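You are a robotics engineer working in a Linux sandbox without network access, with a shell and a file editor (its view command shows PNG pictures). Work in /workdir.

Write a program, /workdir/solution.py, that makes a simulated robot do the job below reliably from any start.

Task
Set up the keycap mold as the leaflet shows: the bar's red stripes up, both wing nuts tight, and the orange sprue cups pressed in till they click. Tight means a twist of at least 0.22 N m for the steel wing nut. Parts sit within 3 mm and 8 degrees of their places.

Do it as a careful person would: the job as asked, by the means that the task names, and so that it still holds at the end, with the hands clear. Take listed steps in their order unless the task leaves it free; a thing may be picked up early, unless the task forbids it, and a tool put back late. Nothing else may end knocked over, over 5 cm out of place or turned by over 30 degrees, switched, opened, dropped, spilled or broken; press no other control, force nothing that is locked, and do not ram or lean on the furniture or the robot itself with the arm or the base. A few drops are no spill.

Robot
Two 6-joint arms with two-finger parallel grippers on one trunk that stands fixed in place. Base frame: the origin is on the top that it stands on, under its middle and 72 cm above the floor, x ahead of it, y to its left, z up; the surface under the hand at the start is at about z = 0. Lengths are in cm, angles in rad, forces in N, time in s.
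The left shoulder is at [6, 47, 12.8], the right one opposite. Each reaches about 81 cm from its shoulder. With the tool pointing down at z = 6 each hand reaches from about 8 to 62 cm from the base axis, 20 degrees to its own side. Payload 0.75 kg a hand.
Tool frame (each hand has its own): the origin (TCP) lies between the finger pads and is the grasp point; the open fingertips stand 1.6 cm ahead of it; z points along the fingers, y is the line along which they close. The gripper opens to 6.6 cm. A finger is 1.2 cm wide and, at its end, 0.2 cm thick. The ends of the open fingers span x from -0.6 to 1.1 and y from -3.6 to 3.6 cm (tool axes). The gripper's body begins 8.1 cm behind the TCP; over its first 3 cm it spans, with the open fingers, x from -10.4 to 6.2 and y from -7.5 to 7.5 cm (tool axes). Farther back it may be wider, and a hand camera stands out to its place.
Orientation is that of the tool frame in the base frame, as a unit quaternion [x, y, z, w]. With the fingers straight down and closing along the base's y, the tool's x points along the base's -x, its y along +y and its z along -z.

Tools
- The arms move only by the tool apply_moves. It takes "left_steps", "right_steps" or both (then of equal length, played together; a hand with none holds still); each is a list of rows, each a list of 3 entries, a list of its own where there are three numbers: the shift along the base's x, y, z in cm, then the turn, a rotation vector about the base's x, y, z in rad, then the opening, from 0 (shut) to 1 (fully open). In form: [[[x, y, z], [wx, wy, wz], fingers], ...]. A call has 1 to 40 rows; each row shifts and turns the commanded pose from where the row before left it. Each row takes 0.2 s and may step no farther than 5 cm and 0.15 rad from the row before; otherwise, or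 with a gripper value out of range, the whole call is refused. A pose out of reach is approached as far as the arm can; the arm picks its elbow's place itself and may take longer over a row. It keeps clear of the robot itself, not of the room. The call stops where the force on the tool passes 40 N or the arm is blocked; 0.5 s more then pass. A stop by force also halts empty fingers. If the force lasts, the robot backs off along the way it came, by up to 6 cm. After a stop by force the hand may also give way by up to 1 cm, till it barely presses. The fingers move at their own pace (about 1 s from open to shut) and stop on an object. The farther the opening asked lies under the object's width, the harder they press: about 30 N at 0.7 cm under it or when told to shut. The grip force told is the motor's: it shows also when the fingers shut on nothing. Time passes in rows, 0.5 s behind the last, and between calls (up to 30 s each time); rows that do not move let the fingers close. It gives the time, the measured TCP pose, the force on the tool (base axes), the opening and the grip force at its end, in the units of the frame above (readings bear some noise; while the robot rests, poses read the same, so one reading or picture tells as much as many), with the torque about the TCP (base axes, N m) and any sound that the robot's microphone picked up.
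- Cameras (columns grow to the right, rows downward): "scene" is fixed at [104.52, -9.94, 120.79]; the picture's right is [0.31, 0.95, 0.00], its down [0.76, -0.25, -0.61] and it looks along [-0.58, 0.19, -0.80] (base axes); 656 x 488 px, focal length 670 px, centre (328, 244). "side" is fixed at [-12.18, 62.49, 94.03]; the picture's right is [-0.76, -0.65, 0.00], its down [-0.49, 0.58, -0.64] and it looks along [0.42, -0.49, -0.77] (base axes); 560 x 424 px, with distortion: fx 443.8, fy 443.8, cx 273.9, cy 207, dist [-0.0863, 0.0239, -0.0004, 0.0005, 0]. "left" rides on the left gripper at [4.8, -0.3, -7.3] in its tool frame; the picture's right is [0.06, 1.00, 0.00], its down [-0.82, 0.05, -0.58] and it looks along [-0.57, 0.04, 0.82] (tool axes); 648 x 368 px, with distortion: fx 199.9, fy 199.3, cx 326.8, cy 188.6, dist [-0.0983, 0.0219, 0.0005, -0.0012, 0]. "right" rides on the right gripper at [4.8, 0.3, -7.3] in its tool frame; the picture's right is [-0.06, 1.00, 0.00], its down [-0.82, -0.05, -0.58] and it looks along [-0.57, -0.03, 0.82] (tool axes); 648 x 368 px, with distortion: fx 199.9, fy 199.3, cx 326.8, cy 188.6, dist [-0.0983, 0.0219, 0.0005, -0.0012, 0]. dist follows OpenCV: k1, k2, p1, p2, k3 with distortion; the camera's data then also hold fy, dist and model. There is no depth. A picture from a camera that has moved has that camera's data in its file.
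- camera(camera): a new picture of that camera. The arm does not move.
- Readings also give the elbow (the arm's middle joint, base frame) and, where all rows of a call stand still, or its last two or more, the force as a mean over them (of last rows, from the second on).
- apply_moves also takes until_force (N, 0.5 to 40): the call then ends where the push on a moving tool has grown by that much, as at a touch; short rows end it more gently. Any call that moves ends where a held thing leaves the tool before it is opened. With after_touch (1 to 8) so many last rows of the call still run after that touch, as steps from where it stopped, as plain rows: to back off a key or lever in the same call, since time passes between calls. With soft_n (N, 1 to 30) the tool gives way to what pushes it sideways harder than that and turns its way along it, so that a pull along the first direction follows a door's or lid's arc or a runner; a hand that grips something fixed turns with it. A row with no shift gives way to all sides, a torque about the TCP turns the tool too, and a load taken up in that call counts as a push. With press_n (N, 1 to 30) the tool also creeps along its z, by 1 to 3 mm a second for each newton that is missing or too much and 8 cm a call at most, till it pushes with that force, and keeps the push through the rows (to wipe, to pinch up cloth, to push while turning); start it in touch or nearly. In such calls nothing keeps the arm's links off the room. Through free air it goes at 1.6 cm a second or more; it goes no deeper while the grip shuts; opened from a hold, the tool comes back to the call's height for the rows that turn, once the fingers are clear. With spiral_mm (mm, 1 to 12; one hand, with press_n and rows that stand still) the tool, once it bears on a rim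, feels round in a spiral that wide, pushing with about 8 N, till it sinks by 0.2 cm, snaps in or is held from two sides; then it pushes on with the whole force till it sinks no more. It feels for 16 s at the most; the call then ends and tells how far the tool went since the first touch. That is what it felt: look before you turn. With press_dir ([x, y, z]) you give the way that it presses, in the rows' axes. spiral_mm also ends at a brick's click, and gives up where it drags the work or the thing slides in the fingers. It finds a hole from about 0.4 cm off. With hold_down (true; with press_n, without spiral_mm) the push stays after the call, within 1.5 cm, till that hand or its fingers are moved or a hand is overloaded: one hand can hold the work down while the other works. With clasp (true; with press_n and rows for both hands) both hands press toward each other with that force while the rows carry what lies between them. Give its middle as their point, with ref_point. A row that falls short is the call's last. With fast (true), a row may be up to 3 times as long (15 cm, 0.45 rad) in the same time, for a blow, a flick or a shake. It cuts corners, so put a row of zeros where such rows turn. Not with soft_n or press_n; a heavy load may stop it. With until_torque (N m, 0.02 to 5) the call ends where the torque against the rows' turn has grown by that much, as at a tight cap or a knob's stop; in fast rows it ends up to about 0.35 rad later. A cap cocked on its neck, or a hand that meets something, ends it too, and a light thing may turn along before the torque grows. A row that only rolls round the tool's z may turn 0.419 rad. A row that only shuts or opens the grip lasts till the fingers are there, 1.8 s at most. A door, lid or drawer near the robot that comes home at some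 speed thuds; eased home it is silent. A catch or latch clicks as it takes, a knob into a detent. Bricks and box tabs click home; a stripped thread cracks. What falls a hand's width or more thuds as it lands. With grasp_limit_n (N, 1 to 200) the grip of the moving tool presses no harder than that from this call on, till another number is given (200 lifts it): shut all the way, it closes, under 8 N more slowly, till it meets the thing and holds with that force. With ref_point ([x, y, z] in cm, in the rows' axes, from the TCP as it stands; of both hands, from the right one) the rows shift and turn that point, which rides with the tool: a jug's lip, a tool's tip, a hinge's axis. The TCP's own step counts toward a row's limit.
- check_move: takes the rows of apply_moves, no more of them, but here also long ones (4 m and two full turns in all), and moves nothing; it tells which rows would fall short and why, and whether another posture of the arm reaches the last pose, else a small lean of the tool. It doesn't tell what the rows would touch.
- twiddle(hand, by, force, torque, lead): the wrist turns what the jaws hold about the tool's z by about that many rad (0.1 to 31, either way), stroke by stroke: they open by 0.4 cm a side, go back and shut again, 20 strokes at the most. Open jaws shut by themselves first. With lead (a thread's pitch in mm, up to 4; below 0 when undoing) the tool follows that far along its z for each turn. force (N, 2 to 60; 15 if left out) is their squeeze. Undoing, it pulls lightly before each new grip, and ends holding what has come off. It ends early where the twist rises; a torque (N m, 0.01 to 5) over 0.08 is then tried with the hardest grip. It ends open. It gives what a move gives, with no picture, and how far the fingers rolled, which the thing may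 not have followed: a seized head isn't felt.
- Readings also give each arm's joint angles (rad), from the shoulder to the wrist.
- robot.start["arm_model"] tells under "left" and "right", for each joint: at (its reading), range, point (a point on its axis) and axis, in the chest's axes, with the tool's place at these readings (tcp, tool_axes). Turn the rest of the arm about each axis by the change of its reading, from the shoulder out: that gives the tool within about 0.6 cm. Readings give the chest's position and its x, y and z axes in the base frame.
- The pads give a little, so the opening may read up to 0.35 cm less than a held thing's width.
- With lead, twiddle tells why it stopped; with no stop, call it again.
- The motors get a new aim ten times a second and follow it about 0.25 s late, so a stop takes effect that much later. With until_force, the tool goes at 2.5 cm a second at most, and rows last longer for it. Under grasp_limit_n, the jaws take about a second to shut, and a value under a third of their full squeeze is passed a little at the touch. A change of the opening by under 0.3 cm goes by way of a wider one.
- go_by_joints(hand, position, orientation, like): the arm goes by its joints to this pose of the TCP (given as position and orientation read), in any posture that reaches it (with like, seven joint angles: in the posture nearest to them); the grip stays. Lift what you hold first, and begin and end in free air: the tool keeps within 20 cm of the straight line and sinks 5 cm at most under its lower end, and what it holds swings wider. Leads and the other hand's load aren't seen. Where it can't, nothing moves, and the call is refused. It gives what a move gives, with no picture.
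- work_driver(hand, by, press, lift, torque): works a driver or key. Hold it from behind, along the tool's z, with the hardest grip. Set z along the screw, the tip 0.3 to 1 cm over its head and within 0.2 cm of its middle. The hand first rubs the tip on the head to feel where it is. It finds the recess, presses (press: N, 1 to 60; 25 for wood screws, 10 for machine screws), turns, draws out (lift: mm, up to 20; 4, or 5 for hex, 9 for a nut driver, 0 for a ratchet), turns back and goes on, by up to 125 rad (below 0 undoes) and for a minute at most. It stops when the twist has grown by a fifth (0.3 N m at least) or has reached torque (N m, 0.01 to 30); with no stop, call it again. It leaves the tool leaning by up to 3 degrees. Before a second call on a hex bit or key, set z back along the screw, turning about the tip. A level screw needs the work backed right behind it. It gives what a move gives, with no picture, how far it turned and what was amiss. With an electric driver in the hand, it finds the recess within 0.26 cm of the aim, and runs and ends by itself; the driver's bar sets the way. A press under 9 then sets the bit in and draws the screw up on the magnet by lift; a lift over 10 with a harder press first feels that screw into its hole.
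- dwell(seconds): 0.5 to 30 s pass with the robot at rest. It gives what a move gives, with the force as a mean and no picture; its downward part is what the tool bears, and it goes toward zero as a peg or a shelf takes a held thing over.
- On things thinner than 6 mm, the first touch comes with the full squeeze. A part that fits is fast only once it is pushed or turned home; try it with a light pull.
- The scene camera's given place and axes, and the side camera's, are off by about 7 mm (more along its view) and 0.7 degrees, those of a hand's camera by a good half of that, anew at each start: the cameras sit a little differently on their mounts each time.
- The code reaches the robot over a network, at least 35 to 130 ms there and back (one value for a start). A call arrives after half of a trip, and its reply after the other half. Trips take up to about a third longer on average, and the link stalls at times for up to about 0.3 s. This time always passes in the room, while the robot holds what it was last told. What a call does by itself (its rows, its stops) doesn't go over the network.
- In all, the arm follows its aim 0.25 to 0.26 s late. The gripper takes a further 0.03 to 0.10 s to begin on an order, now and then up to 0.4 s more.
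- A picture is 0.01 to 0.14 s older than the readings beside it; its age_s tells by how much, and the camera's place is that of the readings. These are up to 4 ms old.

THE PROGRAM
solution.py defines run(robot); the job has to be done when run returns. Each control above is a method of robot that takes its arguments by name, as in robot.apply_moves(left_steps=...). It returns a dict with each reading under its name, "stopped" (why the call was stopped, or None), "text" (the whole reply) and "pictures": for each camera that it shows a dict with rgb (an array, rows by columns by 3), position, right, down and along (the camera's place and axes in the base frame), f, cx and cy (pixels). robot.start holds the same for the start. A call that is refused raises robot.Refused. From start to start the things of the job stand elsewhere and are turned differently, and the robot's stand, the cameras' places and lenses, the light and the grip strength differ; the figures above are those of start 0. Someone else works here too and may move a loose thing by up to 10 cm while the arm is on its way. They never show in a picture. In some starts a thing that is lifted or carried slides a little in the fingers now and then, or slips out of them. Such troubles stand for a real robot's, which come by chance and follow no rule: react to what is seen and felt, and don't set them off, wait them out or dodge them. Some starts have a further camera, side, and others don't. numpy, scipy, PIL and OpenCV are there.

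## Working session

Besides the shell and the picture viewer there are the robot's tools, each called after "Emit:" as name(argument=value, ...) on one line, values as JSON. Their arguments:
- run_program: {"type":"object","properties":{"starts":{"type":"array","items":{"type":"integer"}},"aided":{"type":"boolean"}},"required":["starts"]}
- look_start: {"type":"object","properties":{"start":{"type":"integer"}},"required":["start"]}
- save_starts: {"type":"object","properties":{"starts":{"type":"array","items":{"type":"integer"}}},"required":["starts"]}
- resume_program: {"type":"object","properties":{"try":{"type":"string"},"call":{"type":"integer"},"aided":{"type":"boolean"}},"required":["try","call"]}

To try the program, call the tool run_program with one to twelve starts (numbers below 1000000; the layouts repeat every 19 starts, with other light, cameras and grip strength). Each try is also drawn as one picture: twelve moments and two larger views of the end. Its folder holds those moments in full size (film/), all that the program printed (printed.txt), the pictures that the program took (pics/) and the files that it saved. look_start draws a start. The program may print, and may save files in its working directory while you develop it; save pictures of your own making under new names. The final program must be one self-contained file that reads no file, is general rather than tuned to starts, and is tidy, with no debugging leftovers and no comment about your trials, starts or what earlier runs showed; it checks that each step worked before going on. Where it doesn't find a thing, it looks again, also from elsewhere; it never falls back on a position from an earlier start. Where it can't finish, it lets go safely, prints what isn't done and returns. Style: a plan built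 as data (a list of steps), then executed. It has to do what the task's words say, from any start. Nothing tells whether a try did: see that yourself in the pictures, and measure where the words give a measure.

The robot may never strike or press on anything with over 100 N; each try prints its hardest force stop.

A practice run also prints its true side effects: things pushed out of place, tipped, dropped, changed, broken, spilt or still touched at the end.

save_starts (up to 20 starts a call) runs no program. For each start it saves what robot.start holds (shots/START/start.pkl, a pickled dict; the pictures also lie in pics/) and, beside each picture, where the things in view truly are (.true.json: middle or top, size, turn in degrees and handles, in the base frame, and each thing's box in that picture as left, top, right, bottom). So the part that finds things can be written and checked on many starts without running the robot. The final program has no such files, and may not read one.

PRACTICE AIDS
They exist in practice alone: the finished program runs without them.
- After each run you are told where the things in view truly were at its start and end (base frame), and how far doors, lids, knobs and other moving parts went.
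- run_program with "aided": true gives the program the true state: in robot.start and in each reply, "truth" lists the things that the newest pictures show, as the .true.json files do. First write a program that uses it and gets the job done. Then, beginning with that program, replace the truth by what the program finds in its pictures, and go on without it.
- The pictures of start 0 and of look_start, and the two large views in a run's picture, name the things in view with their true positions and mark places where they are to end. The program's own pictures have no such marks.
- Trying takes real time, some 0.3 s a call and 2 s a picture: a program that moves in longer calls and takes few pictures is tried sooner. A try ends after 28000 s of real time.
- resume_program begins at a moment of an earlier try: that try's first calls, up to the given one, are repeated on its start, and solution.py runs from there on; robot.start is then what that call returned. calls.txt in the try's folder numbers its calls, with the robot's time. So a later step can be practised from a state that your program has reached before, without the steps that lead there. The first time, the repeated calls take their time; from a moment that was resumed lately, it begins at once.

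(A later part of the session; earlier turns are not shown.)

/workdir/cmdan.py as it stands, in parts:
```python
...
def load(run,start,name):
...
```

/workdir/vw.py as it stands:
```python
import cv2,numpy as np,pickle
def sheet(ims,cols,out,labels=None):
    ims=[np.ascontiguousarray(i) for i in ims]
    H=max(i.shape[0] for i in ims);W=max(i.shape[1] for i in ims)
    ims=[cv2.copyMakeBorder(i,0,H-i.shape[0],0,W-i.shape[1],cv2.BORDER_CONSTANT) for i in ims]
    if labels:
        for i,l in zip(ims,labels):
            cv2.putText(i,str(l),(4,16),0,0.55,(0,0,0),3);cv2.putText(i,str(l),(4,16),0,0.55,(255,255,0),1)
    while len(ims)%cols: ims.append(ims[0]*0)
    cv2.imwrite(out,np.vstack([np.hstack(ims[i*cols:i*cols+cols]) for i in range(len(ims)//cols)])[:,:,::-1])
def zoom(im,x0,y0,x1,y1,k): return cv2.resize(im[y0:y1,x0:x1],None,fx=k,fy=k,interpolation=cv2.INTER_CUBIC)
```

Emit:
run_program(starts=[0,1,2,3,4,5], aided=true)

```text
start 0: the program ran to its end; ended at 205 s after 173 calls; force stops 0; side effects: none; picture: runs/005_start0/film.png
truly, at the start (base frame, cm): pink mold block middle [22.2, 20.5, 2.0], turned -86.0 degrees; small mold core middle [29.7, -25.5, 1.7], turned -93.0 degrees; teal mold block middle [26.2, 29.0, 2.0], turned -89.0 degrees; large mold core middle [21.7, -18.5, 1.7], turned -89.0 degrees; yellow mold block middle [30.2, 22.5, 2.0], turned -87.0 degrees; medium mold core middle [29.2, -17.5, 1.7], turned -91.0 degrees; mold clamp bar middle [18.7, 1.5, 2.3], turned -90.0 degrees; steel wing nut middle [38.2, 24.5, 1.9], turned -90.0 degrees; steel wing nut middle [38.2, 31.5, 1.9], turned -90.0 degrees; sprue cup middle [38.2, -22.5, 2.0], turned -90.0 degrees; sprue cup middle [38.2, -27.8, 2.0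], turned -90.0 degrees; sprue cup middle [38.2, -33.1, 2.0], turned -90.0 degrees; mold clamp base middle [27.2, 1.5, 4.3], turned -90.0 degrees; keycap mold board middle [30.7, 1.5, 1.0], turned -90.0 degrees; yellow tray middle [27.2, -50.5, 1.5], turned -90.0 degrees
truly, at the end (base frame, cm): pink mold block middle [27.2, 7.5, 3.2], turned -90.0 degrees; small mold core middle [27.2, 7.4, 4.5], turned -90.0 degrees; teal mold block middle [27.2, 1.5, 3.2], turned -90.0 degrees; large mold core middle [27.2, 1.5, 4.5], turned -90.0 degrees; yellow mold block middle [27.2, -4.5, 3.2], turned -89.0 degrees; medium mold core middle [27.2, -4.5, 4.5], turned -90.0 degrees; mold clamp bar middle [27.1, 1.4, 5.9], turned -90.0 degrees; steel wing nut middle [38.2, 24.5, 1.9], turned -90.0 degrees; steel wing nut middle [38.2, 31.5, 1.9], turned -90.0 degrees; sprue cup middle [38.2, -22.5, 2.0], turned -90.0 degrees; sprue cup middle [38.2, -27.8, 2.0], turned -90.0 degrees; sprue cup middle [38.2, -33.1, 2.0], turned -90.0 degrees; mold clamp base middle [27.2, 1.5, 4.3], turned -90.0 degrees; keycap mold board middle [30.7, 1.5, 1.0], turned -90.0 degrees; yellow tray middle [27.2, -50.5, 1.5], turned -90.0 degrees; orange sock middle [47.6, -62.6, 0.4], its own corners (two of the hem, then the upper outer ends) [[40.8, -75.5, 0.5], [53.8, -64.8, 0.5], [50.3, -47.6, 0.6], [44.8, -49.1, 0.7]], the middle of its top edge [46.5, -65.2, 0.1], 100% lying open
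                                                                                                                                                                                                                                                                                                                                                                                                                                                                                                                                                                                                                                                                                                                                                                                                                                                                                                                                                                                                                                                                                                                                                                                                                                                                                                                                                                                                                                                                                                                                                                                                                                                                                                                                                                                                                                                                                                                                                                                                                                                                                                                                                                                                                                                                                                                                                                                                                                                                                                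                                                                                           real 474

start 1: the program ran to its end; ended at 188 s after 174 calls; force stops 0; side effects: none; picture: runs/005_start1/film.png
truly, at the start (base frame, cm): pink mold block middle [22.2, 20.5, 2.0], turned -86.0 degrees; small mold core middle [29.7, -25.5, 1.7], turned -93.0 degrees; teal mold block middle [26.2, 29.0, 2.0], turned -89.0 degrees; large mold core middle [21.7, -18.5, 1.7], turned -89.0 degrees; yellow mold block middle [30.2, 22.5, 2.0], turned -87.0 degrees; medium mold core middle [29.2, -17.5, 1.7], turned -91.0 degrees; mold clamp bar middle [18.7, 1.5, 2.3], turned -90.0 degrees; steel wing nut middle [38.2, 24.5, 1.9], turned -90.0 degrees; steel wing nut middle [38.2, 31.5, 1.9], turned -90.0 degrees; sprue cup middle [38.2, -22.5, 2.0], turned -90.0 degrees; sprue cup middle [38.2, -27.8, 2.0], turned -90.0 degrees; sprue cup middle [38.2, -33.1, 2.0], turned -90.0 degrees; mold clamp base middle [27.2, 1.5, 4.3], turned -90.0 degrees; keycap mold board middle [30.7, 1.5, 1.0], turned -90.0 degrees; yellow tray middle [27.2, -50.5, 1.5], turned -90.0 degrees
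truly, at the end (base frame, cm): pink mold block middle [27.2, 7.4, 3.2], turned -90.0 degrees; small mold core middle [27.2, 7.4, 4.5], turned -90.0 degrees; teal mold block middle [27.2, 1.5, 3.2], turned -90.0 degrees; large mold core middle [27.2, 1.5, 4.5], turned -90.0 degrees; yellow mold block middle [27.2, -4.5, 3.2], turned -90.0 degrees; medium mold core middle [27.3, -4.4, 4.5], turned -90.0 degrees; mold clamp bar middle [27.3, 1.4, 5.9], turned -90.0 degrees; steel wing nut middle [38.2, 24.5, 1.9], turned -90.0 degrees; steel wing nut middle [38.2, 31.5, 1.9], turned -90.0 degrees; sprue cup middle [38.2, -22.5, 2.0], turned -90.0 degrees; sprue cup middle [38.2, -27.8, 2.0], turned -90.0 degrees; sprue cup middle [38.2, -33.1, 2.0], turned -90.0 degrees; mold clamp base middle [27.2, 1.5, 4.3], turned -90.0 degrees; keycap mold board middle [30.7, 1.5, 1.0], turned -90.0 degrees; yellow tray middle [27.2, -50.5, 1.5], turned -90.0 degrees; orange sock middle [47.6, -62.6, 0.4], its own corners (two of the hem, then the upper outer ends) [[40.8, -75.5, 0.5], [53.8, -64.8, 0.5], [50.3, -47.6, 0.6], [44.8, -49.1, 0.7]], the middle of its top edge [46.5, -65.2, 0.1], 100% lying open
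                                                                                                                                                                                                                                                                                                                                                                                                                                                                                                                                                                                                                                                                                                                                                                                                                                                                                                                                                                                                                                                                                                                                                                                                                                                                                                                                                                                                                                                                                                                                                                                                                                                                                                                                                                                                                                                                                                                                                                                                                                                                                                                                                                                                                                                                                                                                                                                                                                                                                                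                                                                                           real 447

start 2: the program ran to its end; ended at 178 s after 153 calls; force stops 0; side effects: none; picture: runs/005_start2/film.png
truly, at the start (base frame, cm): pink mold block middle [22.2, 20.5, 2.0], turned -86.0 degrees; small mold core middle [29.7, -25.5, 1.7], turned -93.0 degrees; teal mold block middle [26.2, 29.0, 2.0], turned -89.0 degrees; large mold core middle [21.7, -18.5, 1.7], turned -89.0 degrees; yellow mold block middle [30.2, 22.5, 2.0], turned -87.0 degrees; medium mold core middle [29.2, -17.5, 1.7], turned -91.0 degrees; mold clamp bar middle [18.7, 1.5, 2.3], turned -90.0 degrees; steel wing nut middle [38.2, 24.5, 1.9], turned -90.0 degrees; steel wing nut middle [38.2, 31.5, 1.9], turned -90.0 degrees; sprue cup middle [38.2, -22.5, 2.0], turned -90.0 degrees; sprue cup middle [38.2, -27.8, 2.0], turned -90.0 degrees; sprue cup middle [38.2, -33.1, 2.0], turned -90.0 degrees; mold clamp base middle [27.2, 1.5, 4.3], turned -90.0 degrees; keycap mold board middle [30.7, 1.5, 1.0], turned -90.0 degrees; yellow tray middle [27.2, -50.5, 1.5], turned -90.0 degrees; keycap mold leaflet middle [58.7, 43.4, 13.3], turned -89.0 degrees
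truly, at the end (base frame, cm): pink mold block middle [27.2, 7.4, 3.2], turned -90.0 degrees; small mold core middle [27.2, 7.4, 4.5], turned -90.0 degrees; teal mold block middle [27.2, 1.5, 3.2], turned -90.0 degrees; large mold core middle [27.3, 1.5, 4.5], turned -90.0 degrees; yellow mold block middle [27.2, -4.5, 3.2], turned -90.0 degrees; medium mold core middle [27.2, -4.4, 4.5], turned -90.0 degrees; mold clamp bar middle [27.1, 1.4, 5.8], turned -90.0 degrees; steel wing nut middle [38.2, 24.5, 1.9], turned -90.0 degrees; steel wing nut middle [38.2, 31.5, 1.9], turned -90.0 degrees; sprue cup middle [38.2, -22.5, 2.0], turned -90.0 degrees; sprue cup middle [38.2, -27.8, 2.0], turned -90.0 degrees; sprue cup middle [38.2, -33.1, 2.0], turned -90.0 degrees; mold clamp base middle [27.2, 1.5, 4.3], turned -90.0 degrees; keycap mold board middle [30.7, 1.5, 1.0], turned -90.0 degrees; yellow tray middle [27.2, -50.5, 1.5], turned -90.0 degrees; orange sock middle [47.6, -62.6, 0.4], its own corners (two of the hem, then the upper outer ends) [[40.8, -75.5, 0.5], [53.8, -64.8, 0.5], [50.3, -47.6, 0.6], [44.8, -49.1, 0.7]], the middle of its top edge [46.5, -65.2, 0.1], 100% lying open
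                                                                                                                                                                                                                                                                                                                                                                                                                                                                                                                                                                                                                                                                                                                                                                                                                                                                                                                                                                                                                                                                                                                                                                                                                                                                                                                                                                                                                                                                                                                                                                                                                                                                                                                                                                                                                                                                                                                                                                                                                                                                                                                                                                                                                                                                                                                                                                                                                                                                                                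                                                                                           real 384

start 3: the program ran to its end; ended at 119 s after 97 calls; force stops 0; side effects: km core large is still touched; picture: runs/005_start3/film.png
truly, at the start (base frame, cm): pink mold block middle [22.2, 20.5, 2.0], turned -86.0 degrees; small mold core middle [29.7, -25.5, 1.7], turned -93.0 degrees; teal mold block middle [26.2, 29.0, 2.0], turned -89.0 degrees; large mold core middle [21.7, -18.5, 1.7], turned -89.0 degrees; yellow mold block middle [30.2, 22.5, 2.0], turned -87.0 degrees; medium mold core middle [29.2, -17.5, 1.7], turned -91.0 degrees; mold clamp bar middle [18.7, 1.5, 2.3], turned -90.0 degrees; steel wing nut middle [38.2, 24.5, 1.9], turned -90.0 degrees; steel wing nut middle [38.2, 31.5, 1.9], turned -90.0 degrees; sprue cup middle [38.2, -22.5, 2.0], turned -90.0 degrees; sprue cup middle [38.2, -27.8, 2.0], turned -90.0 degrees; sprue cup middle [38.2, -33.1, 2.0], turned -90.0 degrees; mold clamp base middle [27.2, 1.5, 4.3], turned -90.0 degrees; keycap mold board middle [30.7, 1.5, 1.0], turned -90.0 degrees; yellow tray middle [27.2, -50.5, 1.5], turned -90.0 degrees; keycap mold leaflet middle [58.8, 43.5, 13.3], turned -90.0 degrees
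truly, at the end (base frame, cm): pink mold block middle [27.2, 7.4, 3.2], turned -90.0 degrees; small mold core middle [27.2, 7.4, 4.5], turned -90.0 degrees; teal mold block middle [27.2, 1.5, 3.2], turned -90.0 degrees; large mold core middle [27.3, 1.5, 5.2], turned -90.0 degrees; yellow mold block middle [27.2, -4.6, 3.2], turned -90.0 degrees; medium mold core middle [29.2, -17.5, 1.7], turned -91.0 degrees; mold clamp bar middle [18.7, 1.5, 2.3], turned -90.0 degrees; steel wing nut middle [38.2, 24.5, 1.9], turned -90.0 degrees; steel wing nut middle [38.2, 31.5, 1.9], turned -90.0 degrees; sprue cup middle [38.2, -22.5, 2.0], turned -90.0 degrees; sprue cup middle [38.2, -27.8, 2.0], turned -90.0 degrees; sprue cup middle [38.2, -33.1, 2.0], turned -90.0 degrees; mold clamp base middle [27.2, 1.5, 4.3], turned -90.0 degrees; keycap mold board middle [30.7, 1.5, 1.0], turned -90.0 degrees; keycap mold leaflet middle [58.8, 43.5, 13.3], turned -90.0 degrees; purple t-shirt middle [33.1, 70.1, 2.4], its own corners (two of the hem, then the upper outer ends) [[26.3, 69.1, 0.1], [28.8, 69.3, 0.2], [36.4, 65.6, 0.1], [25.6, 81.0, 0.1]], the middle of its top edge [37.7, 75.1, 0.2], 20% lying open
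                                                                                                                                                                                                                                                                                                                                                                                                                                                                                                                                                                                                                                                                                                                                                                                                                                                                                                                                                                                                                                                                                                                                                                                                                                                                                                                                                                                                                                                                                                                                                                                                                                                                                                                                                                                                                                                                                                                                                                                                                                                                                                                                                                                                                                                                                                                                                                                                                                                                                                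                                                                                           real 271

start 4: the program ran to its end; ended at 175 s after 163 calls; force stops 0; side effects: none; picture: runs/005_start4/film.png
truly, at the start (base frame, cm): pink mold block middle [22.2, 20.5, 2.0], turned -86.0 degrees; small mold core middle [29.7, -25.5, 1.7], turned -93.0 degrees; teal mold block middle [26.2, 29.0, 2.0], turned -89.0 degrees; large mold core middle [21.7, -18.5, 1.7], turned -89.0 degrees; yellow mold block middle [30.2, 22.5, 2.0], turned -87.0 degrees; medium mold core middle [29.2, -17.5, 1.7], turned -91.0 degrees; mold clamp bar middle [18.7, 1.5, 2.3], turned -90.0 degrees; steel wing nut middle [38.2, 24.5, 1.9], turned -90.0 degrees; steel wing nut middle [38.2, 31.5, 1.9], turned -90.0 degrees; sprue cup middle [38.2, -22.5, 2.0], turned -90.0 degrees; sprue cup middle [38.2, -27.8, 2.0], turned -90.0 degrees; sprue cup middle [38.2, -33.1, 2.0], turned -90.0 degrees; mold clamp base middle [27.2, 1.5, 4.3], turned -90.0 degrees; keycap mold board middle [30.7, 1.5, 1.0], turned -90.0 degrees; yellow tray middle [27.2, -50.5, 1.5], turned -90.0 degrees; keycap mold leaflet middle [58.7, 41.5, 13.3], turned -90.0 degrees
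truly, at the end (base frame, cm): pink mold block middle [27.3, 7.5, 3.2], turned -90.0 degrees; small mold core middle [27.2, 7.5, 4.5], turned -89.0 degrees; teal mold block middle [27.2, 1.5, 3.2], turned -90.0 degrees; large mold core middle [27.2, 1.5, 4.5], turned -90.0 degrees; yellow mold block middle [27.2, -4.5, 3.2], turned -90.0 degrees; medium mold core middle [27.2, -4.5, 4.5], turned -90.0 degrees; mold clamp bar middle [27.1, 1.4, 5.9], turned -90.0 degrees; steel wing nut middle [38.2, 24.5, 1.9], turned -90.0 degrees; steel wing nut middle [38.2, 31.5, 1.9], turned -90.0 degrees; sprue cup middle [38.2, -22.5, 2.0], turned -90.0 degrees; sprue cup middle [38.2, -27.8, 2.0], turned -90.0 degrees; sprue cup middle [38.2, -33.1, 2.0], turned -90.0 degrees; mold clamp base middle [27.2, 1.5, 4.3], turned -90.0 degrees; keycap mold board middle [30.7, 1.5, 1.0], turned -90.0 degrees; yellow tray middle [27.2, -50.5, 1.5], turned -90.0 degrees; orange sock middle [47.6, -62.6, 0.4], its own corners (two of the hem, then the upper outer ends) [[40.8, -75.5, 0.5], [53.8, -64.8, 0.5], [50.3, -47.6, 0.6], [44.8, -49.1, 0.7]], the middle of its top edge [46.5, -65.2, 0.1], 100% lying open
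                                                                                                                                                                                                                                                                                                                                                                                                                                                                                                                                                                                                                                                                                                                                                                                                                                                                                                                                                                                                                                                                                                                                                                                                                                                                                                                                                                                                                                                                                                                                                                                                                                                                                                                                                                                                                                                                                                                                                                                                                                                                                                                                                                                                                                                                                                                                                                                                                                                                                                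                                                                                           real 389

start 5: the program ran to its end; ended at 187 s after 152 calls; force stops 0; side effects: none; picture: runs/005_start5/film.png
truly, at the start (base frame, cm): pink mold block middle [22.2, 20.5, 2.0], turned -86.0 degrees; small mold core middle [29.7, -25.5, 1.7], turned -93.0 degrees; teal mold block middle [26.2, 29.0, 2.0], turned -89.0 degrees; large mold core middle [21.7, -18.5, 1.7], turned -89.0 degrees; yellow mold block middle [30.2, 22.5, 2.0], turned -87.0 degrees; medium mold core middle [29.2, -17.5, 1.7], turned -91.0 degrees; mold clamp bar middle [18.7, 1.5, 2.3], turned -90.0 degrees; steel wing nut middle [38.2, 24.5, 1.9], turned -90.0 degrees; steel wing nut middle [38.2, 31.5, 1.9], turned -90.0 degrees; sprue cup middle [38.2, -22.5, 2.0], turned -90.0 degrees; sprue cup middle [38.2, -27.8, 2.0], turned -90.0 degrees; sprue cup middle [38.2, -33.1, 2.0], turned -90.0 degrees; mold clamp base middle [27.2, 1.5, 4.3], turned -90.0 degrees; keycap mold board middle [30.7, 1.5, 1.0], turned -90.0 degrees; yellow tray middle [27.2, -50.5, 1.5], turned -90.0 degrees; keycap mold leaflet middle [58.4, 43.6, 13.3], turned -89.0 degrees
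truly, at the end (base frame, cm): pink mold block middle [27.2, 7.4, 3.2], turned -90.0 degrees; small mold core middle [27.2, 7.4, 4.5], turned -90.0 degrees; teal mold block middle [27.3, 1.5, 3.2], turned -90.0 degrees; large mold core middle [27.2, 1.5, 4.5], turned -90.0 degrees; yellow mold block middle [27.2, -4.5, 3.2], turned -90.0 degrees; medium mold core middle [27.2, -4.5, 4.5], turned -90.0 degrees; mold clamp bar middle [27.3, 1.4, 5.8], turned -90.0 degrees; steel wing nut middle [38.2, 24.5, 1.9], turned -90.0 degrees; steel wing nut middle [38.2, 31.5, 1.9], turned -90.0 degrees; sprue cup middle [38.2, -22.5, 2.0], turned -90.0 degrees; sprue cup middle [38.2, -27.8, 2.0], turned -90.0 degrees; sprue cup middle [38.2, -33.1, 2.0], turned -90.0 degrees; mold clamp base middle [27.2, 1.5, 4.3], turned -90.0 degrees; keycap mold board middle [30.7, 1.5, 1.0], turned -90.0 degrees; yellow tray middle [27.2, -50.5, 1.5], turned -90.0 degrees; orange sock middle [47.6, -62.6, 0.4], its own corners (two of the hem, then the upper outer ends) [[40.8, -75.5, 0.5], [53.8, -64.8, 0.5], [50.3, -47.6, 0.6], [44.8, -49.1, 0.7]], the middle of its top edge [46.5, -65.2, 0.1], 100% lying open
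                                                                                                                                                                                                                                                                                                                                                                                                                                                                                                                                                                                                                                                                                                                                                                                                                                                                                                                                                                                                                                                                                                                                                                                                                                                                                                                                                                                                                                                                                                                                                                                                                                                                                                                                                                                                                                                                                                                                                                                                                                                                                                                                                                                                                                                                                                                                                                                                                                                                                                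                                                                                           real 425
```

```bash
cd /workdir; tail -32 runs/005_start3/printed.txt | cut -c1-160; for s in 0 1 2 4 5; do echo "--- $s"; sed -n '/STEP bar/,$p' runs/005_start$s/printed.txt | cut -c1-130 | grep -v '^ *$' | grep -v look; done; grep -h -A3 -B3 TROUBLE runs/005_start[01245]/printed.txt | cut -c1-150
```

```text
== STEP seat the core for the teal block call 88
core for the teal block right 0.0
   [90 t110] look r clba:96 clba:99 yebl:100 coyebl:100 cotebl:100 spcu3:95
   [92 t112] look r clba:97 clba:99 yebl:100 coyebl:97 cotebl:100
   miss [-0.02 -0.05 -0.03] [-0.1  0.2 -0.1]
   width 3.1 24.1
   [95 t117] look r clba:100 clba:100 yebl:100 copibl:100 cotebl:82
   held [ 0.01 -0.01 -0.   -0.01 -0.02 -0.  ]
   [97 t119] look r clba:98 clba:100 yebl:100 copibl:94 cotebl:53/5!
TROUBLE the core for the teal block is not where it was
Traceback (most recent call last):
  File "solution.py", line 1147, in run
    try: _run(_Robot(robot))
         ~~~~^^^^^^^^^^^^^^^
  File "solution.py", line 1078, in run
    job.execute(step)
    ~~~~~~~~~~~^^^^^^
  File "solution.py", line 1140, in _execute2
    r = _execute(s, step)
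  File "solution.py", line 1067, in execute
    return action(*arguments)
  File "solution.py", line 1046, in mount
    self.insert(arm, part, seat @ b, entry, entry)
    ~~~~~~~~~~~^^^^^^^^^^^^^^^^^^^^^^^^^^^^^^^^^^^
  File "solution.py", line 1018, in insert
    self.home_in(arm, lambda: goal(entry + 0.4), 0.07, must_see=part)
    ~~~~~~~~~~~~^^^^^^^^^^^^^^^^^^^^^^^^^^^^^^^^^^^^^^^^^^^^^^^^^^^^^
  File "solution.py", line 945, in home_in
    raise Trouble(f"the {must_see.name} is not where it was")
<run_path>.Trouble: the core for the teal block is not where it was

                                                                                                                                                                
--- 0
== STEP bar call 142
clamp bar left 0.0
   miss [-0.07  0.1  -0.11] [ 0.2  0.1 -0.2]
   miss [ 0.01 -0.12 -0.11] [-0.3 -0.3  0. ]
   miss [ 0.    0.13 -0.11] [ 0.4 -0.3 -0. ]
   miss [ 0.    0.13 -0.11] [ 0.4 -0.3 -0. ]
   miss [-0.05  0.07 -0.09] [ 0.3 -0.1  0. ]
   miss [ 0.05  0.09 -0.1 ] [ 0.3 -0.4 -0.1]
   width 2.97 29.2
   held [ 0.02 -0.    0.11 -0.    0.   -0.  ]
   miss [ 0.04  0.12 -0.03] [0.3 0.3 0.5]
   miss [-0.02 -0.09  0.  ] [-0.2  0.2 -0.1]
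   miss [-0.02 -0.03  0.01] [-0.1  0.4 -0.1]
   down [ 0.065 -0.     1.768  0.002  0.007  0.002] [0.1, -0.1, -0.1]
   down [ 0.092 -0.052  0.187 -0.002 -0.003 -0.   ] [-0.5, 1.9, 10.4]
   left [ 0.092 -0.065  0.214 -0.001 -0.003  0.   ]
--- 1
== STEP bar call 153
clamp bar left 0.0
   miss [-0.01  0.13 -0.22] [ 0.4 -0.1  0.3]
   miss [ 0.03 -0.03 -0.02] [-0.1 -0.2 -0. ]
   width 2.96 33.1
   held [-0.08 -0.01  0.02 -0.01 -0.01  0.  ]
   miss [-0.02  0.16 -0.32] [0.3 0.1 0.1]
   miss [-0.05  0.03  0.02] [-0.2  0.1  0.1]
   down [ 0.02   0.042  1.588 -0.006  0.019 -0.002] [0.2, 0.7, -1.3]
   down [ 0.115  0.069  0.22   0.004  0.001 -0.002] [0.5, -1.1, 7.5]
   left [ 0.096  0.072  0.232  0.005  0.001 -0.001]
--- 2
== STEP bar call 120
clamp bar left 0.0
   miss [-0.11  0.03 -0.02] [ 0.2 -0.1 -0.2]
   miss [-0.09 -0.03  0.05] [ 0.1 -0.2 -0. ]
   miss [ 0.13 -0.07  0.01] [-0.1 -0.7 -0.1]
   miss [ 0.   -0.02 -0.01] [ 0.  -0.5 -0. ]
   width 2.98 32.9
   held [-0.   -0.01  0.03 -0.01  0.   -0.  ]
   miss [ 0.06  0.12 -0.08] [ 0.2 -0.1  0.2]
   miss [-0.09 -0.05 -0.07] [-0.3  0.5 -0.3]
   miss [ 0.1  -0.   -0.07] [-0.1 -0.  -0. ]
   miss [-0.06 -0.07 -0.08] [-0.2  0.4  0. ]
   miss [ 0.    0.19 -0.1 ] [ 0.4  0.3 -0.1]
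   miss [ 0.03  0.07 -0.1 ] [0.1 0.2 0. ]
   down [-0.017  0.071  1.592  0.001  0.017 -0.   ] [-1.0, 0.8, -0.5]
   down [ 0.065 -0.047  0.095 -0.     0.016 -0.   ] [0.6, -0.9, 0.7]
   left [ 0.08  -0.038  0.077  0.002  0.018  0.001]
--- 4
== STEP bar call 142
clamp bar left 0.0
   miss [-0.09  0.07 -0.2 ] [ 0.1  0.2 -0.1]
   miss [-0.04 -0.02 -0.04] [-0.3 -0.1 -0.1]
   width 2.98 32.4
   held [-0.07 -0.01 -0.01 -0.01 -0.01 -0.  ]
   miss [-0.02  0.09 -0.03] [ 0.1  0.3 -0. ]
   miss [ 0.02 -0.    0.05] [-0.1  0.1 -0. ]
   down [ 0.092  0.039  1.739 -0.001  0.01   0.001] [0.6, 0.2, 0.0]
   down [ 0.109 -0.044  0.205  0.003 -0.     0.002] [0.4, 0.7, 9.4]
   left [ 0.108 -0.042  0.24   0.002  0.003  0.002]
--- 5
== STEP bar call 133
clamp bar left 0.0
   miss [-0.01  0.17 -0.01] [0.1 0.2 0.2]
   miss [ 0.03 -0.02  0.04] [-0.4  0.1 -0.1]
   width 2.97 33.1
   held [-0.   -0.   -0.03 -0.   -0.01  0.  ]
   miss [-0.02 -0.01 -0.  ] [ 0.1 -0.  -0.1]
   down [ 0.093 -0.006  1.77  -0.006  0.005  0.003] [-0.2, 0.4, -0.4]
   down [ 0.077  0.098  0.061  0.004 -0.017  0.003] [-0.6, 0.3, 9.3]
   left [ 0.086  0.109  0.06   0.001 -0.014  0.002]
== STEP seat the teal block call 12
teal block left 0.0
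   [14 t25] look l clba:94 clba:99 pibl:100 yebl:100 tebl:0! winu2:75
TROUBLE the teal block is not where it was
   [16 t29] look l clba:100 clba:100
teal block left 0.0
   [18 t34] look l clba:87 clba:95 yebl:100 tebl:88 winu2:78
--
== STEP seat the core for the pink block call 65
core for the pink block right 16.0
   [68 t94] look r clba:86 clba:88 copibl:0! coyebl:100 spcu1:96 spcu2:100
TROUBLE the core for the pink block is not where it was
   [70 t97] look l clba:100 clba:100
   [72 t101] look r clba:95 clba:100
core for the pink block right 16.0
```

```bash
cd /workdir; cut -c1-130 runs/005_start1/printed.txt | grep -v look | head -90
```

```text
== STEP seat the teal block call 12
teal block left 0.0
   miss [-0.02 -0.06 -0.08] [ 0.  -0.1  0.1]
   width 3.12 33.2
   held [-0.06  0.01  0.12  0.01  0.    0.  ]
   miss [ 0.07 -0.06  0.11] [-0.6  0.2 -0.1]
   miss [-0.06  0.1   0.15] [-0.2  0.6 -0.1]
   miss [ 0.06 -0.11  0.13] [-0.8  0.4 -0.1]
   miss [-0.02  0.04  0.11] [-0.4  0.5 -0.2]
   down [ 0.17   0.098  0.345  0.011 -0.004  0.003] [0.5, 1.6, 4.7]
   down [ 0.038 -0.052 -0.079  0.004  0.013 -0.005] [-0.4, -0.3, 1.7]
   left [ 0.013 -0.055 -0.101 -0.006  0.018 -0.002]
== STEP seat the yellow block call 34
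yellow block left 8.0
   miss [-0.05  0.08 -0.1 ] [ 0.2 -0.2  0. ]
   miss [-0.04 -0.02 -0.1 ] [-0.  -0.2  0.2]
   width 3.12 33.1
   held [-0.07  0.01  0.16  0.   -0.02 -0.  ]
   miss [-0.06  0.03 -0.17] [0.3 0.1 0. ]
   miss [ 0.14 -0.11  0.12] [-0.2 -0.4 -0.1]
   miss [-0.    0.01  0.12] [ 0.  -0.1 -0.1]
   down [ 0.159  0.11   0.302  0.001 -0.005  0.002] [-1.4, 3.3, 6.5]
   down [ 0.053  0.023 -0.108 -0.004  0.009  0.003] [0.0, -0.7, 3.9]
   left [-0.024  0.009 -0.041 -0.01   0.017  0.007]
== STEP seat the pink block call 56
pink block left 0.0
   miss [-0.09  0.19 -0.24] [ 0.2  0.1 -0. ]
   miss [ 0.04 -0.03 -0.04] [-0.5 -0.3 -0.1]
   width 3.12 32.9
   held [-0.1   0.01  0.08 -0.    0.01  0.  ]
   miss [-0.12  0.04 -0.17] [-0.1 -0.1 -0.1]
   miss [-0.01  0.03 -0.04] [-0.2 -0.4 -0.1]
   down [ 0.099  0.01   0.24  -0.01  -0.003 -0.   ] [-0.8, 2.6, 4.9]
   left [ 0.011  0.012  0.087 -0.006  0.     0.001]
== STEP seat the core for the pink block call 74
core for the pink block right 16.0
   miss [ 0.12 -0.04  0.08] [ 0.2 -0.1 -0.1]
   miss [-0.05  0.12  0.03] [0.5 0.3 0.3]
   miss [0.08 0.09 0.01] [0.6 0.2 0.2]
   miss [-0.04 -0.04 -0.04] [ 0.4  0.6 -0.4]
   width 3.08 32.9
   held [ 0.03  0.01  0.07  0.   -0.04  0.  ]
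   miss [0.22 0.14 0.07] [ 0.3  0.1 -0.3]
   miss [-0.05 -0.07  0.12] [-0.3  1.  -0. ]
   miss [0.01 0.08 0.16] [0.1 0.9 0. ]
   miss [0.01 0.1  0.1 ] [0.  0.9 0. ]
   miss [-0.1  -0.14 -0.03] [-0.6  1.1  0. ]
   miss [-0.04 -0.03 -0.  ] [-0.2  1.1  0.1]
   down [ 0.03  -0.065 -0.052 -0.017  0.007 -0.003] [-0.4, -1.4, -0.3]
   left [-0.096 -0.016 -0.001 -0.002 -0.004 -0.008]
== STEP seat the core for the teal block call 105
core for the teal block right 0.0
   miss [ 0.05 -0.15  0.05] [ 0.  -0.2  0.1]
   miss [ 0.07 -0.1   0.06] [ 0.2 -0.2  0. ]
   miss [-0.04  0.13  0.1 ] [0.7 0.  0.5]
   miss [-0.    0.03  0.08] [ 0.5  0.  -0.2]
   width 3.08 32.5
   held [ 0.13  0.   -0.07 -0.   -0.01  0.  ]
   miss [0.04 0.08 0.13] [ 0.  -0.   0.2]
   miss [ 0.03 -0.07  0.26] [-0.3  0.1 -0. ]
   miss [0.09 0.07 0.03] [ 0.   0.  -0.1]
   miss [-0.01  0.12  0.03] [ 0.1  0.2 -0.2]
   miss [ 0.05 -0.1   0.02] [-0.5  0.1 -0.1]
   miss [0.03 0.   0.02] [-0.3  0.1 -0.1]
   down [ 0.036 -0.033 -0.014  0.001  0.008  0.002] [-0.5, -1.9, 0.9]
   left [-0.038 -0.007  0.084  0.003  0.005 -0.004]
== STEP seat the core for the yellow block call 135
core for the yellow block right 0.0
   miss [ 0.02 -0.02 -0.1 ] [ 0.1 -0.  -0.1]
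   width 3.08 33.1
   held [-0.   -0.01  0.07 -0.01 -0.02  0.  ]
   miss [-0.06  0.14  0.15] [ 0.5 -0.5 -0.1]
   miss [0.1  0.06 0.09] [ 0.3 -1.   0. ]
   miss [-0.01 -0.01 -0.02] [-0.  -0.7  0. ]
   down [ 0.078 -0.068  0.016  0.017  0.012  0.001] [-0.9, -1.1, 1.1]
   left [-0.067 -0.04   0.167  0.013  0.029 -0.003]
== STEP bar call 153
clamp bar left 0.0
   miss [-0.01  0.13 -0.22] [ 0.4 -0.1  0.3]
   miss [ 0.03 -0.03 -0.02] [-0.1 -0.2 -0. ]
   width 2.96 33.1
   held [-0.08 -0.01  0.02 -0.01 -0.01  0.  ]
   miss [-0.02  0.16 -0.32] [0.3 0.1 0.1]
   miss [-0.05  0.03  0.02] [-0.2  0.1  0.1]
   down [ 0.02   0.042  1.588 -0.006  0.019 -0.002] [0.2, 0.7, -1.3]
   down [ 0.115  0.069  0.22   0.004  0.001 -0.002] [0.5, -1.1, 7.5]
   left [ 0.096  0.072  0.232  0.005  0.001 -0.001]
                                                                                                                                  
```

```bash
cd /workdir; cat > tr.py <<'E'
import pickle,sys
L,F=pickle.load(open(sys.argv[1]+'/dev.pkl','rb'))
last=None
for i,(n,k,r) in enumerate(L):
    if i+1<int(sys.argv[3]) or (len(sys.argv)>4 and i+1>int(sys.argv[4])): continue
    t=[{a:b for a,b in t.items() if a not in('size','name')} for t in r.get('truth') or [] if any(w in t['name'] for w in sys.argv[2].split(','))]
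    if t and t!=last: print(i+1,n,' | '.join(' '.join(str(v) for v in e.values()) for e in t))
    last=t or last
E
python3 tr.py runs/005_start0 bar,core 160;python3 tr.py runs/005_start2 bar,core 140;python3 tr.py runs/005_start5 bar,core 140;  python3 -c "
import cv2
from vw import *
ims=[cv2.imread('runs/005_start%d/ov_%03d.jpg'%n)[0:600,250:1050,::-1] for n in ((3,95),(3,97),(5,145),(5,152))]
sheet(ims,2,'v/a.png',None)
"
```

```text
160 camera [27.2, 7.4, 4.5] -90.0 0 [3.7, 5.3] | [27.2, 1.5, 4.5] -90.0 0 [3.7, 5.3] | [27.2, -4.5, 4.5] -90.0 0 [3.7, 5.3] | [27.0, 1.5, 9.3] -90.0 1 [8.8, 9.8]
161 apply_moves [27.2, 7.4, 4.5] -90.0 0 [3.7, 5.3] | [27.2, 1.5, 4.5] -90.0 0 [3.7, 5.3] | [27.2, -4.5, 4.5] -90.0 0 [3.7, 5.3] | [27.1, 1.3, 8.5] -91.0 0 [8.1, 9.0]
163 apply_moves [27.2, 7.4, 4.5] -90.0 0 [3.7, 5.3] | [27.2, 1.5, 4.5] -90.0 0 [3.7, 5.3] | [27.2, -4.5, 4.5] -90.0 0 [3.7, 5.3] | [27.1, 1.6, 8.5] -90.0 1 [8.0, 9.0]
164 camera [27.2, 7.4, 4.5] -90.0 0 [3.7, 5.3] | [27.2, 1.5, 4.5] -90.0 0 [3.7, 5.3] | [27.2, -4.5, 4.5] -90.0 0 [3.7, 5.3] | [27.2, 1.6, 8.5] -90.0 1 [8.0, 9.0]
165 apply_moves [27.2, 7.4, 4.5] -90.0 0 [3.7, 5.3] | [27.2, 1.5, 4.5] -90.0 0 [3.7, 5.3] | [27.2, -4.5, 4.5] -90.0 0 [3.7, 5.3] | [27.2, 1.5, 8.5] -90.0 1 [8.1, 9.0]
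166 camera [27.2, 7.4, 4.5] -90.0 0 [3.7, 5.3] | [27.2, 1.5, 4.5] -90.0 0 [3.7, 5.3] | [27.2, -4.5, 4.5] -90.0 0 [3.7, 5.3] | [27.1, 1.5, 8.5] -90.0 1 [8.1, 9.0]
167 apply_moves [27.2, 7.4, 4.5] -90.0 0 [3.7, 5.3] | [27.2, 1.5, 4.5] -90.0 0 [3.7, 5.3] | [27.2, -4.5, 4.5] -90.0 0 [3.7, 5.3] | [27.2, 1.4, 7.5] -90.0 1 [7.0, 8.1]
169 apply_moves [27.2, 7.4, 4.5] -90.0 0 [3.7, 5.3] | [27.2, 1.5, 4.5] -90.0 0 [3.7, 5.3] | [27.2, -4.5, 4.5] -90.0 0 [3.7, 5.3] | [27.1, 1.4, 5.9] -90.0 0 [5.5, 6.3]
140 camera [27.2, 7.4, 4.5] -90.0 0 [3.7, 5.3] | [27.3, 1.5, 4.5] -90.0 0 [3.7, 5.3] | [27.2, -4.4, 4.5] -90.0 0 [3.7, 5.3] | [27.0, 1.5, 8.6] -90.0 0 [8.2, 9.0]
141 apply_moves [27.2, 7.4, 4.5] -90.0 0 [3.7, 5.3] | [27.3, 1.5, 4.5] -90.0 0 [3.7, 5.3] | [27.2, -4.4, 4.5] -90.0 0 [3.7, 5.3] | [27.2, 1.6, 8.6] -90.0 1 [8.2, 9.0]
143 apply_moves [27.2, 7.4, 4.5] -90.0 0 [3.7, 5.3] | [27.3, 1.5, 4.5] -90.0 0 [3.7, 5.3] | [27.2, -4.4, 4.5] -90.0 0 [3.7, 5.3] | [27.1, 1.3, 8.6] -90.0 1 [8.0, 9.2]
145 apply_moves [27.2, 7.4, 4.5] -90.0 0 [3.7, 5.3] | [27.3, 1.5, 4.5] -90.0 0 [3.7, 5.3] | [27.2, -4.4, 4.5] -90.0 0 [3.7, 5.3] | [27.1, 1.5, 8.6] -90.0 0 [8.1, 9.1]
147 apply_moves [27.2, 7.4, 4.5] -90.0 0 [3.7, 5.3] | [27.3, 1.5, 4.5] -90.0 0 [3.7, 5.3] | [27.2, -4.4, 4.5] -90.0 0 [3.7, 5.3] | [27.2, 1.5, 7.3] -90.0 1 [6.7, 7.9]
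149 apply_moves [27.2, 7.4, 4.5] -90.0 0 [3.7, 5.3] | [27.3, 1.5, 4.5] -90.0 0 [3.7, 5.3] | [27.2, -4.4, 4.5] -90.0 0 [3.7, 5.3] | [27.1, 1.4, 5.8] -90.0 1 [5.2, 6.4]
140 camera [27.2, 7.4, 4.5] -90.0 0 [3.7, 5.3] | [27.2, 1.5, 4.5] -90.0 0 [3.7, 5.3] | [27.2, -4.5, 4.5] -90.0 0 [3.7, 5.3] | [18.7, 1.5, 2.3] -90.0 0 [1.9, 2.7]
142 apply_moves [27.2, 7.4, 4.5] -90.0 0 [3.7, 5.3] | [27.2, 1.5, 4.5] -90.0 0 [3.7, 5.3] | [27.2, -4.5, 4.5] -90.0 0 [3.7, 5.3] | [27.3, 1.7, 9.3] -90.0 1 [8.8, 9.7]
144 apply_moves [27.2, 7.4, 4.5] -90.0 0 [3.7, 5.3] | [27.2, 1.5, 4.5] -90.0 0 [3.7, 5.3] | [27.2, -4.5, 4.5] -90.0 0 [3.7, 5.3] | [27.2, 1.5, 8.6] -90.0 0 [8.1, 9.0]
145 camera [27.2, 7.4, 4.5] -90.0 0 [3.7, 5.3] | [27.2, 1.5, 4.5] -90.0 0 [3.7, 5.3] | [27.2, -4.5, 4.5] -90.0 0 [3.7, 5.3] | [27.2, 1.5, 8.5] -90.0 0 [8.1, 9.0]
146 apply_moves [27.2, 7.4, 4.5] -90.0 0 [3.7, 5.3] | [27.2, 1.5, 4.5] -90.0 0 [3.7, 5.3] | [27.2, -4.5, 4.5] -90.0 0 [3.7, 5.3] | [27.2, 1.4, 7.5] -90.0 0 [7.0, 7.9]
148 apply_moves [27.2, 7.4, 4.5] -90.0 1 [3.7, 5.3] | [27.2, 1.5, 4.5] -90.0 0 [3.7, 5.3] | [27.2, -4.5, 4.5] -90.0 0 [3.7, 5.3] | [27.3, 1.4, 5.8] -90.0 1 [5.2, 6.4]
```

View /workdir/v/a.png

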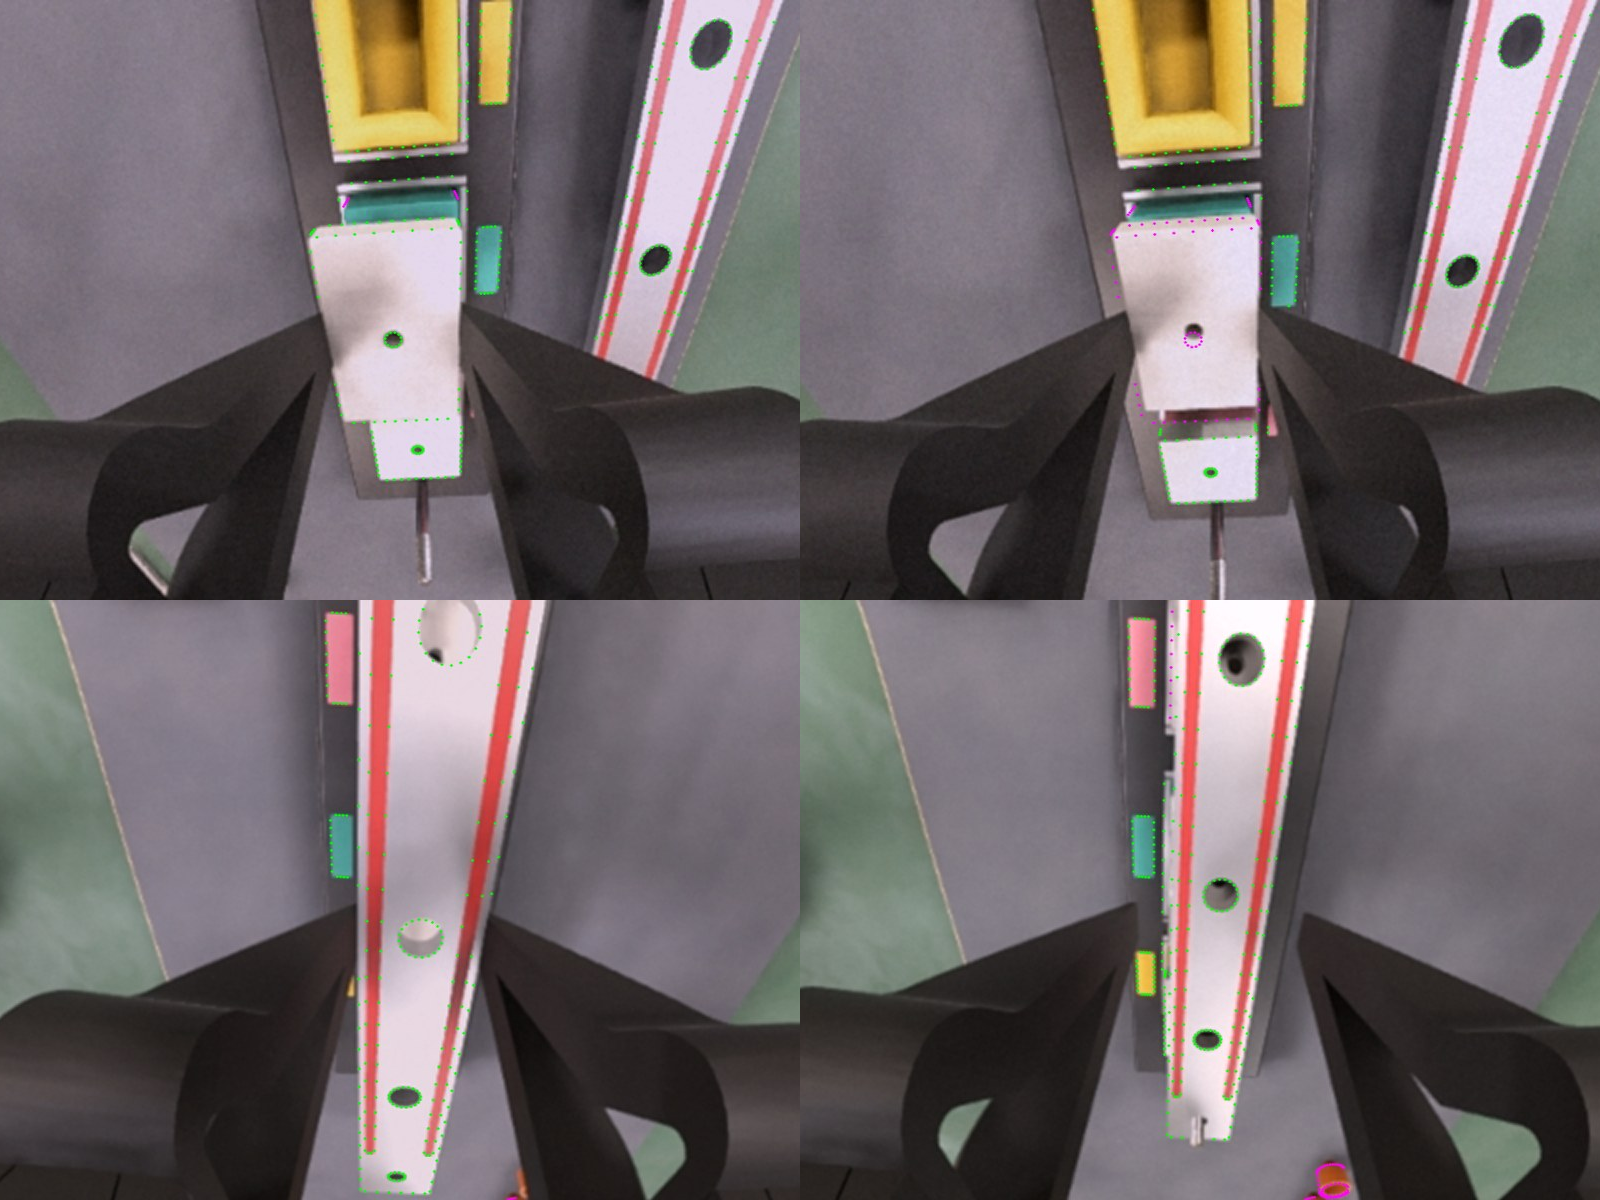

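```bash
cd /workdir; python3 tr.py runs/005_start3 "large" 90; python3 - <<'E'
import pickle
L,F=pickle.load(open('runs/005_start3/dev.pkl','rb'))
for i in (92,93,95): print(L[i][2]['right_position'],L[i][2]['right_orientation'],L[i][2]['right_grip_width'],L[i][2]['right_grip_force'],L[i][2]['right_contact_force'],L[i][2]['t'])
E
ls runs/005_start0 | grep -v ov_; ls runs/005_start0/film
```

```text
90 camera [21.7, -18.5, 1.7] -89.0 0 [0.9, 2.5]
93 apply_moves [21.6, -18.5, 1.7] -89.0 0 [0.9, 2.5]
94 apply_moves [27.5, 1.4, 6.6] -90.0 0 [5.8, 7.4]
96 apply_moves [27.3, 1.5, 5.2] -90.0 2 [4.3, 6.1]
[21.4, -17.79, 3.23] [0.708, -0.706, -0.001, -0.013] 3.1 24.1 [-0.2, 1.3, 0.0] 113.9
[27.27, 2.22, 8.09] [-0.701, 0.713, 0.001, 0.014] 3.1 24.4 [0.4, 0.7, 0.2] 117.2
[26.97, 2.29, 7.1] [-0.7, 0.714, -0.008, 0.007] 3.1 24.2 [0.5, -0.8, -0.1] 118.7
calls.txt
dev.pkl
film
film.png
job_044.pkl
job_063.pkl
job_083.pkl
job_104.pkl
job_126.pkl
job_142.pkl
job_173.pkl
pics
printed.txt
solution.py
00_0s.png
01_16s.png
02_39s.png
03_51s.png
04_71s.png
05_86s.png
06_105s.png
07_122s.png
08_143s.png
09_160s.png
10_189s.png
11_205s.png
```

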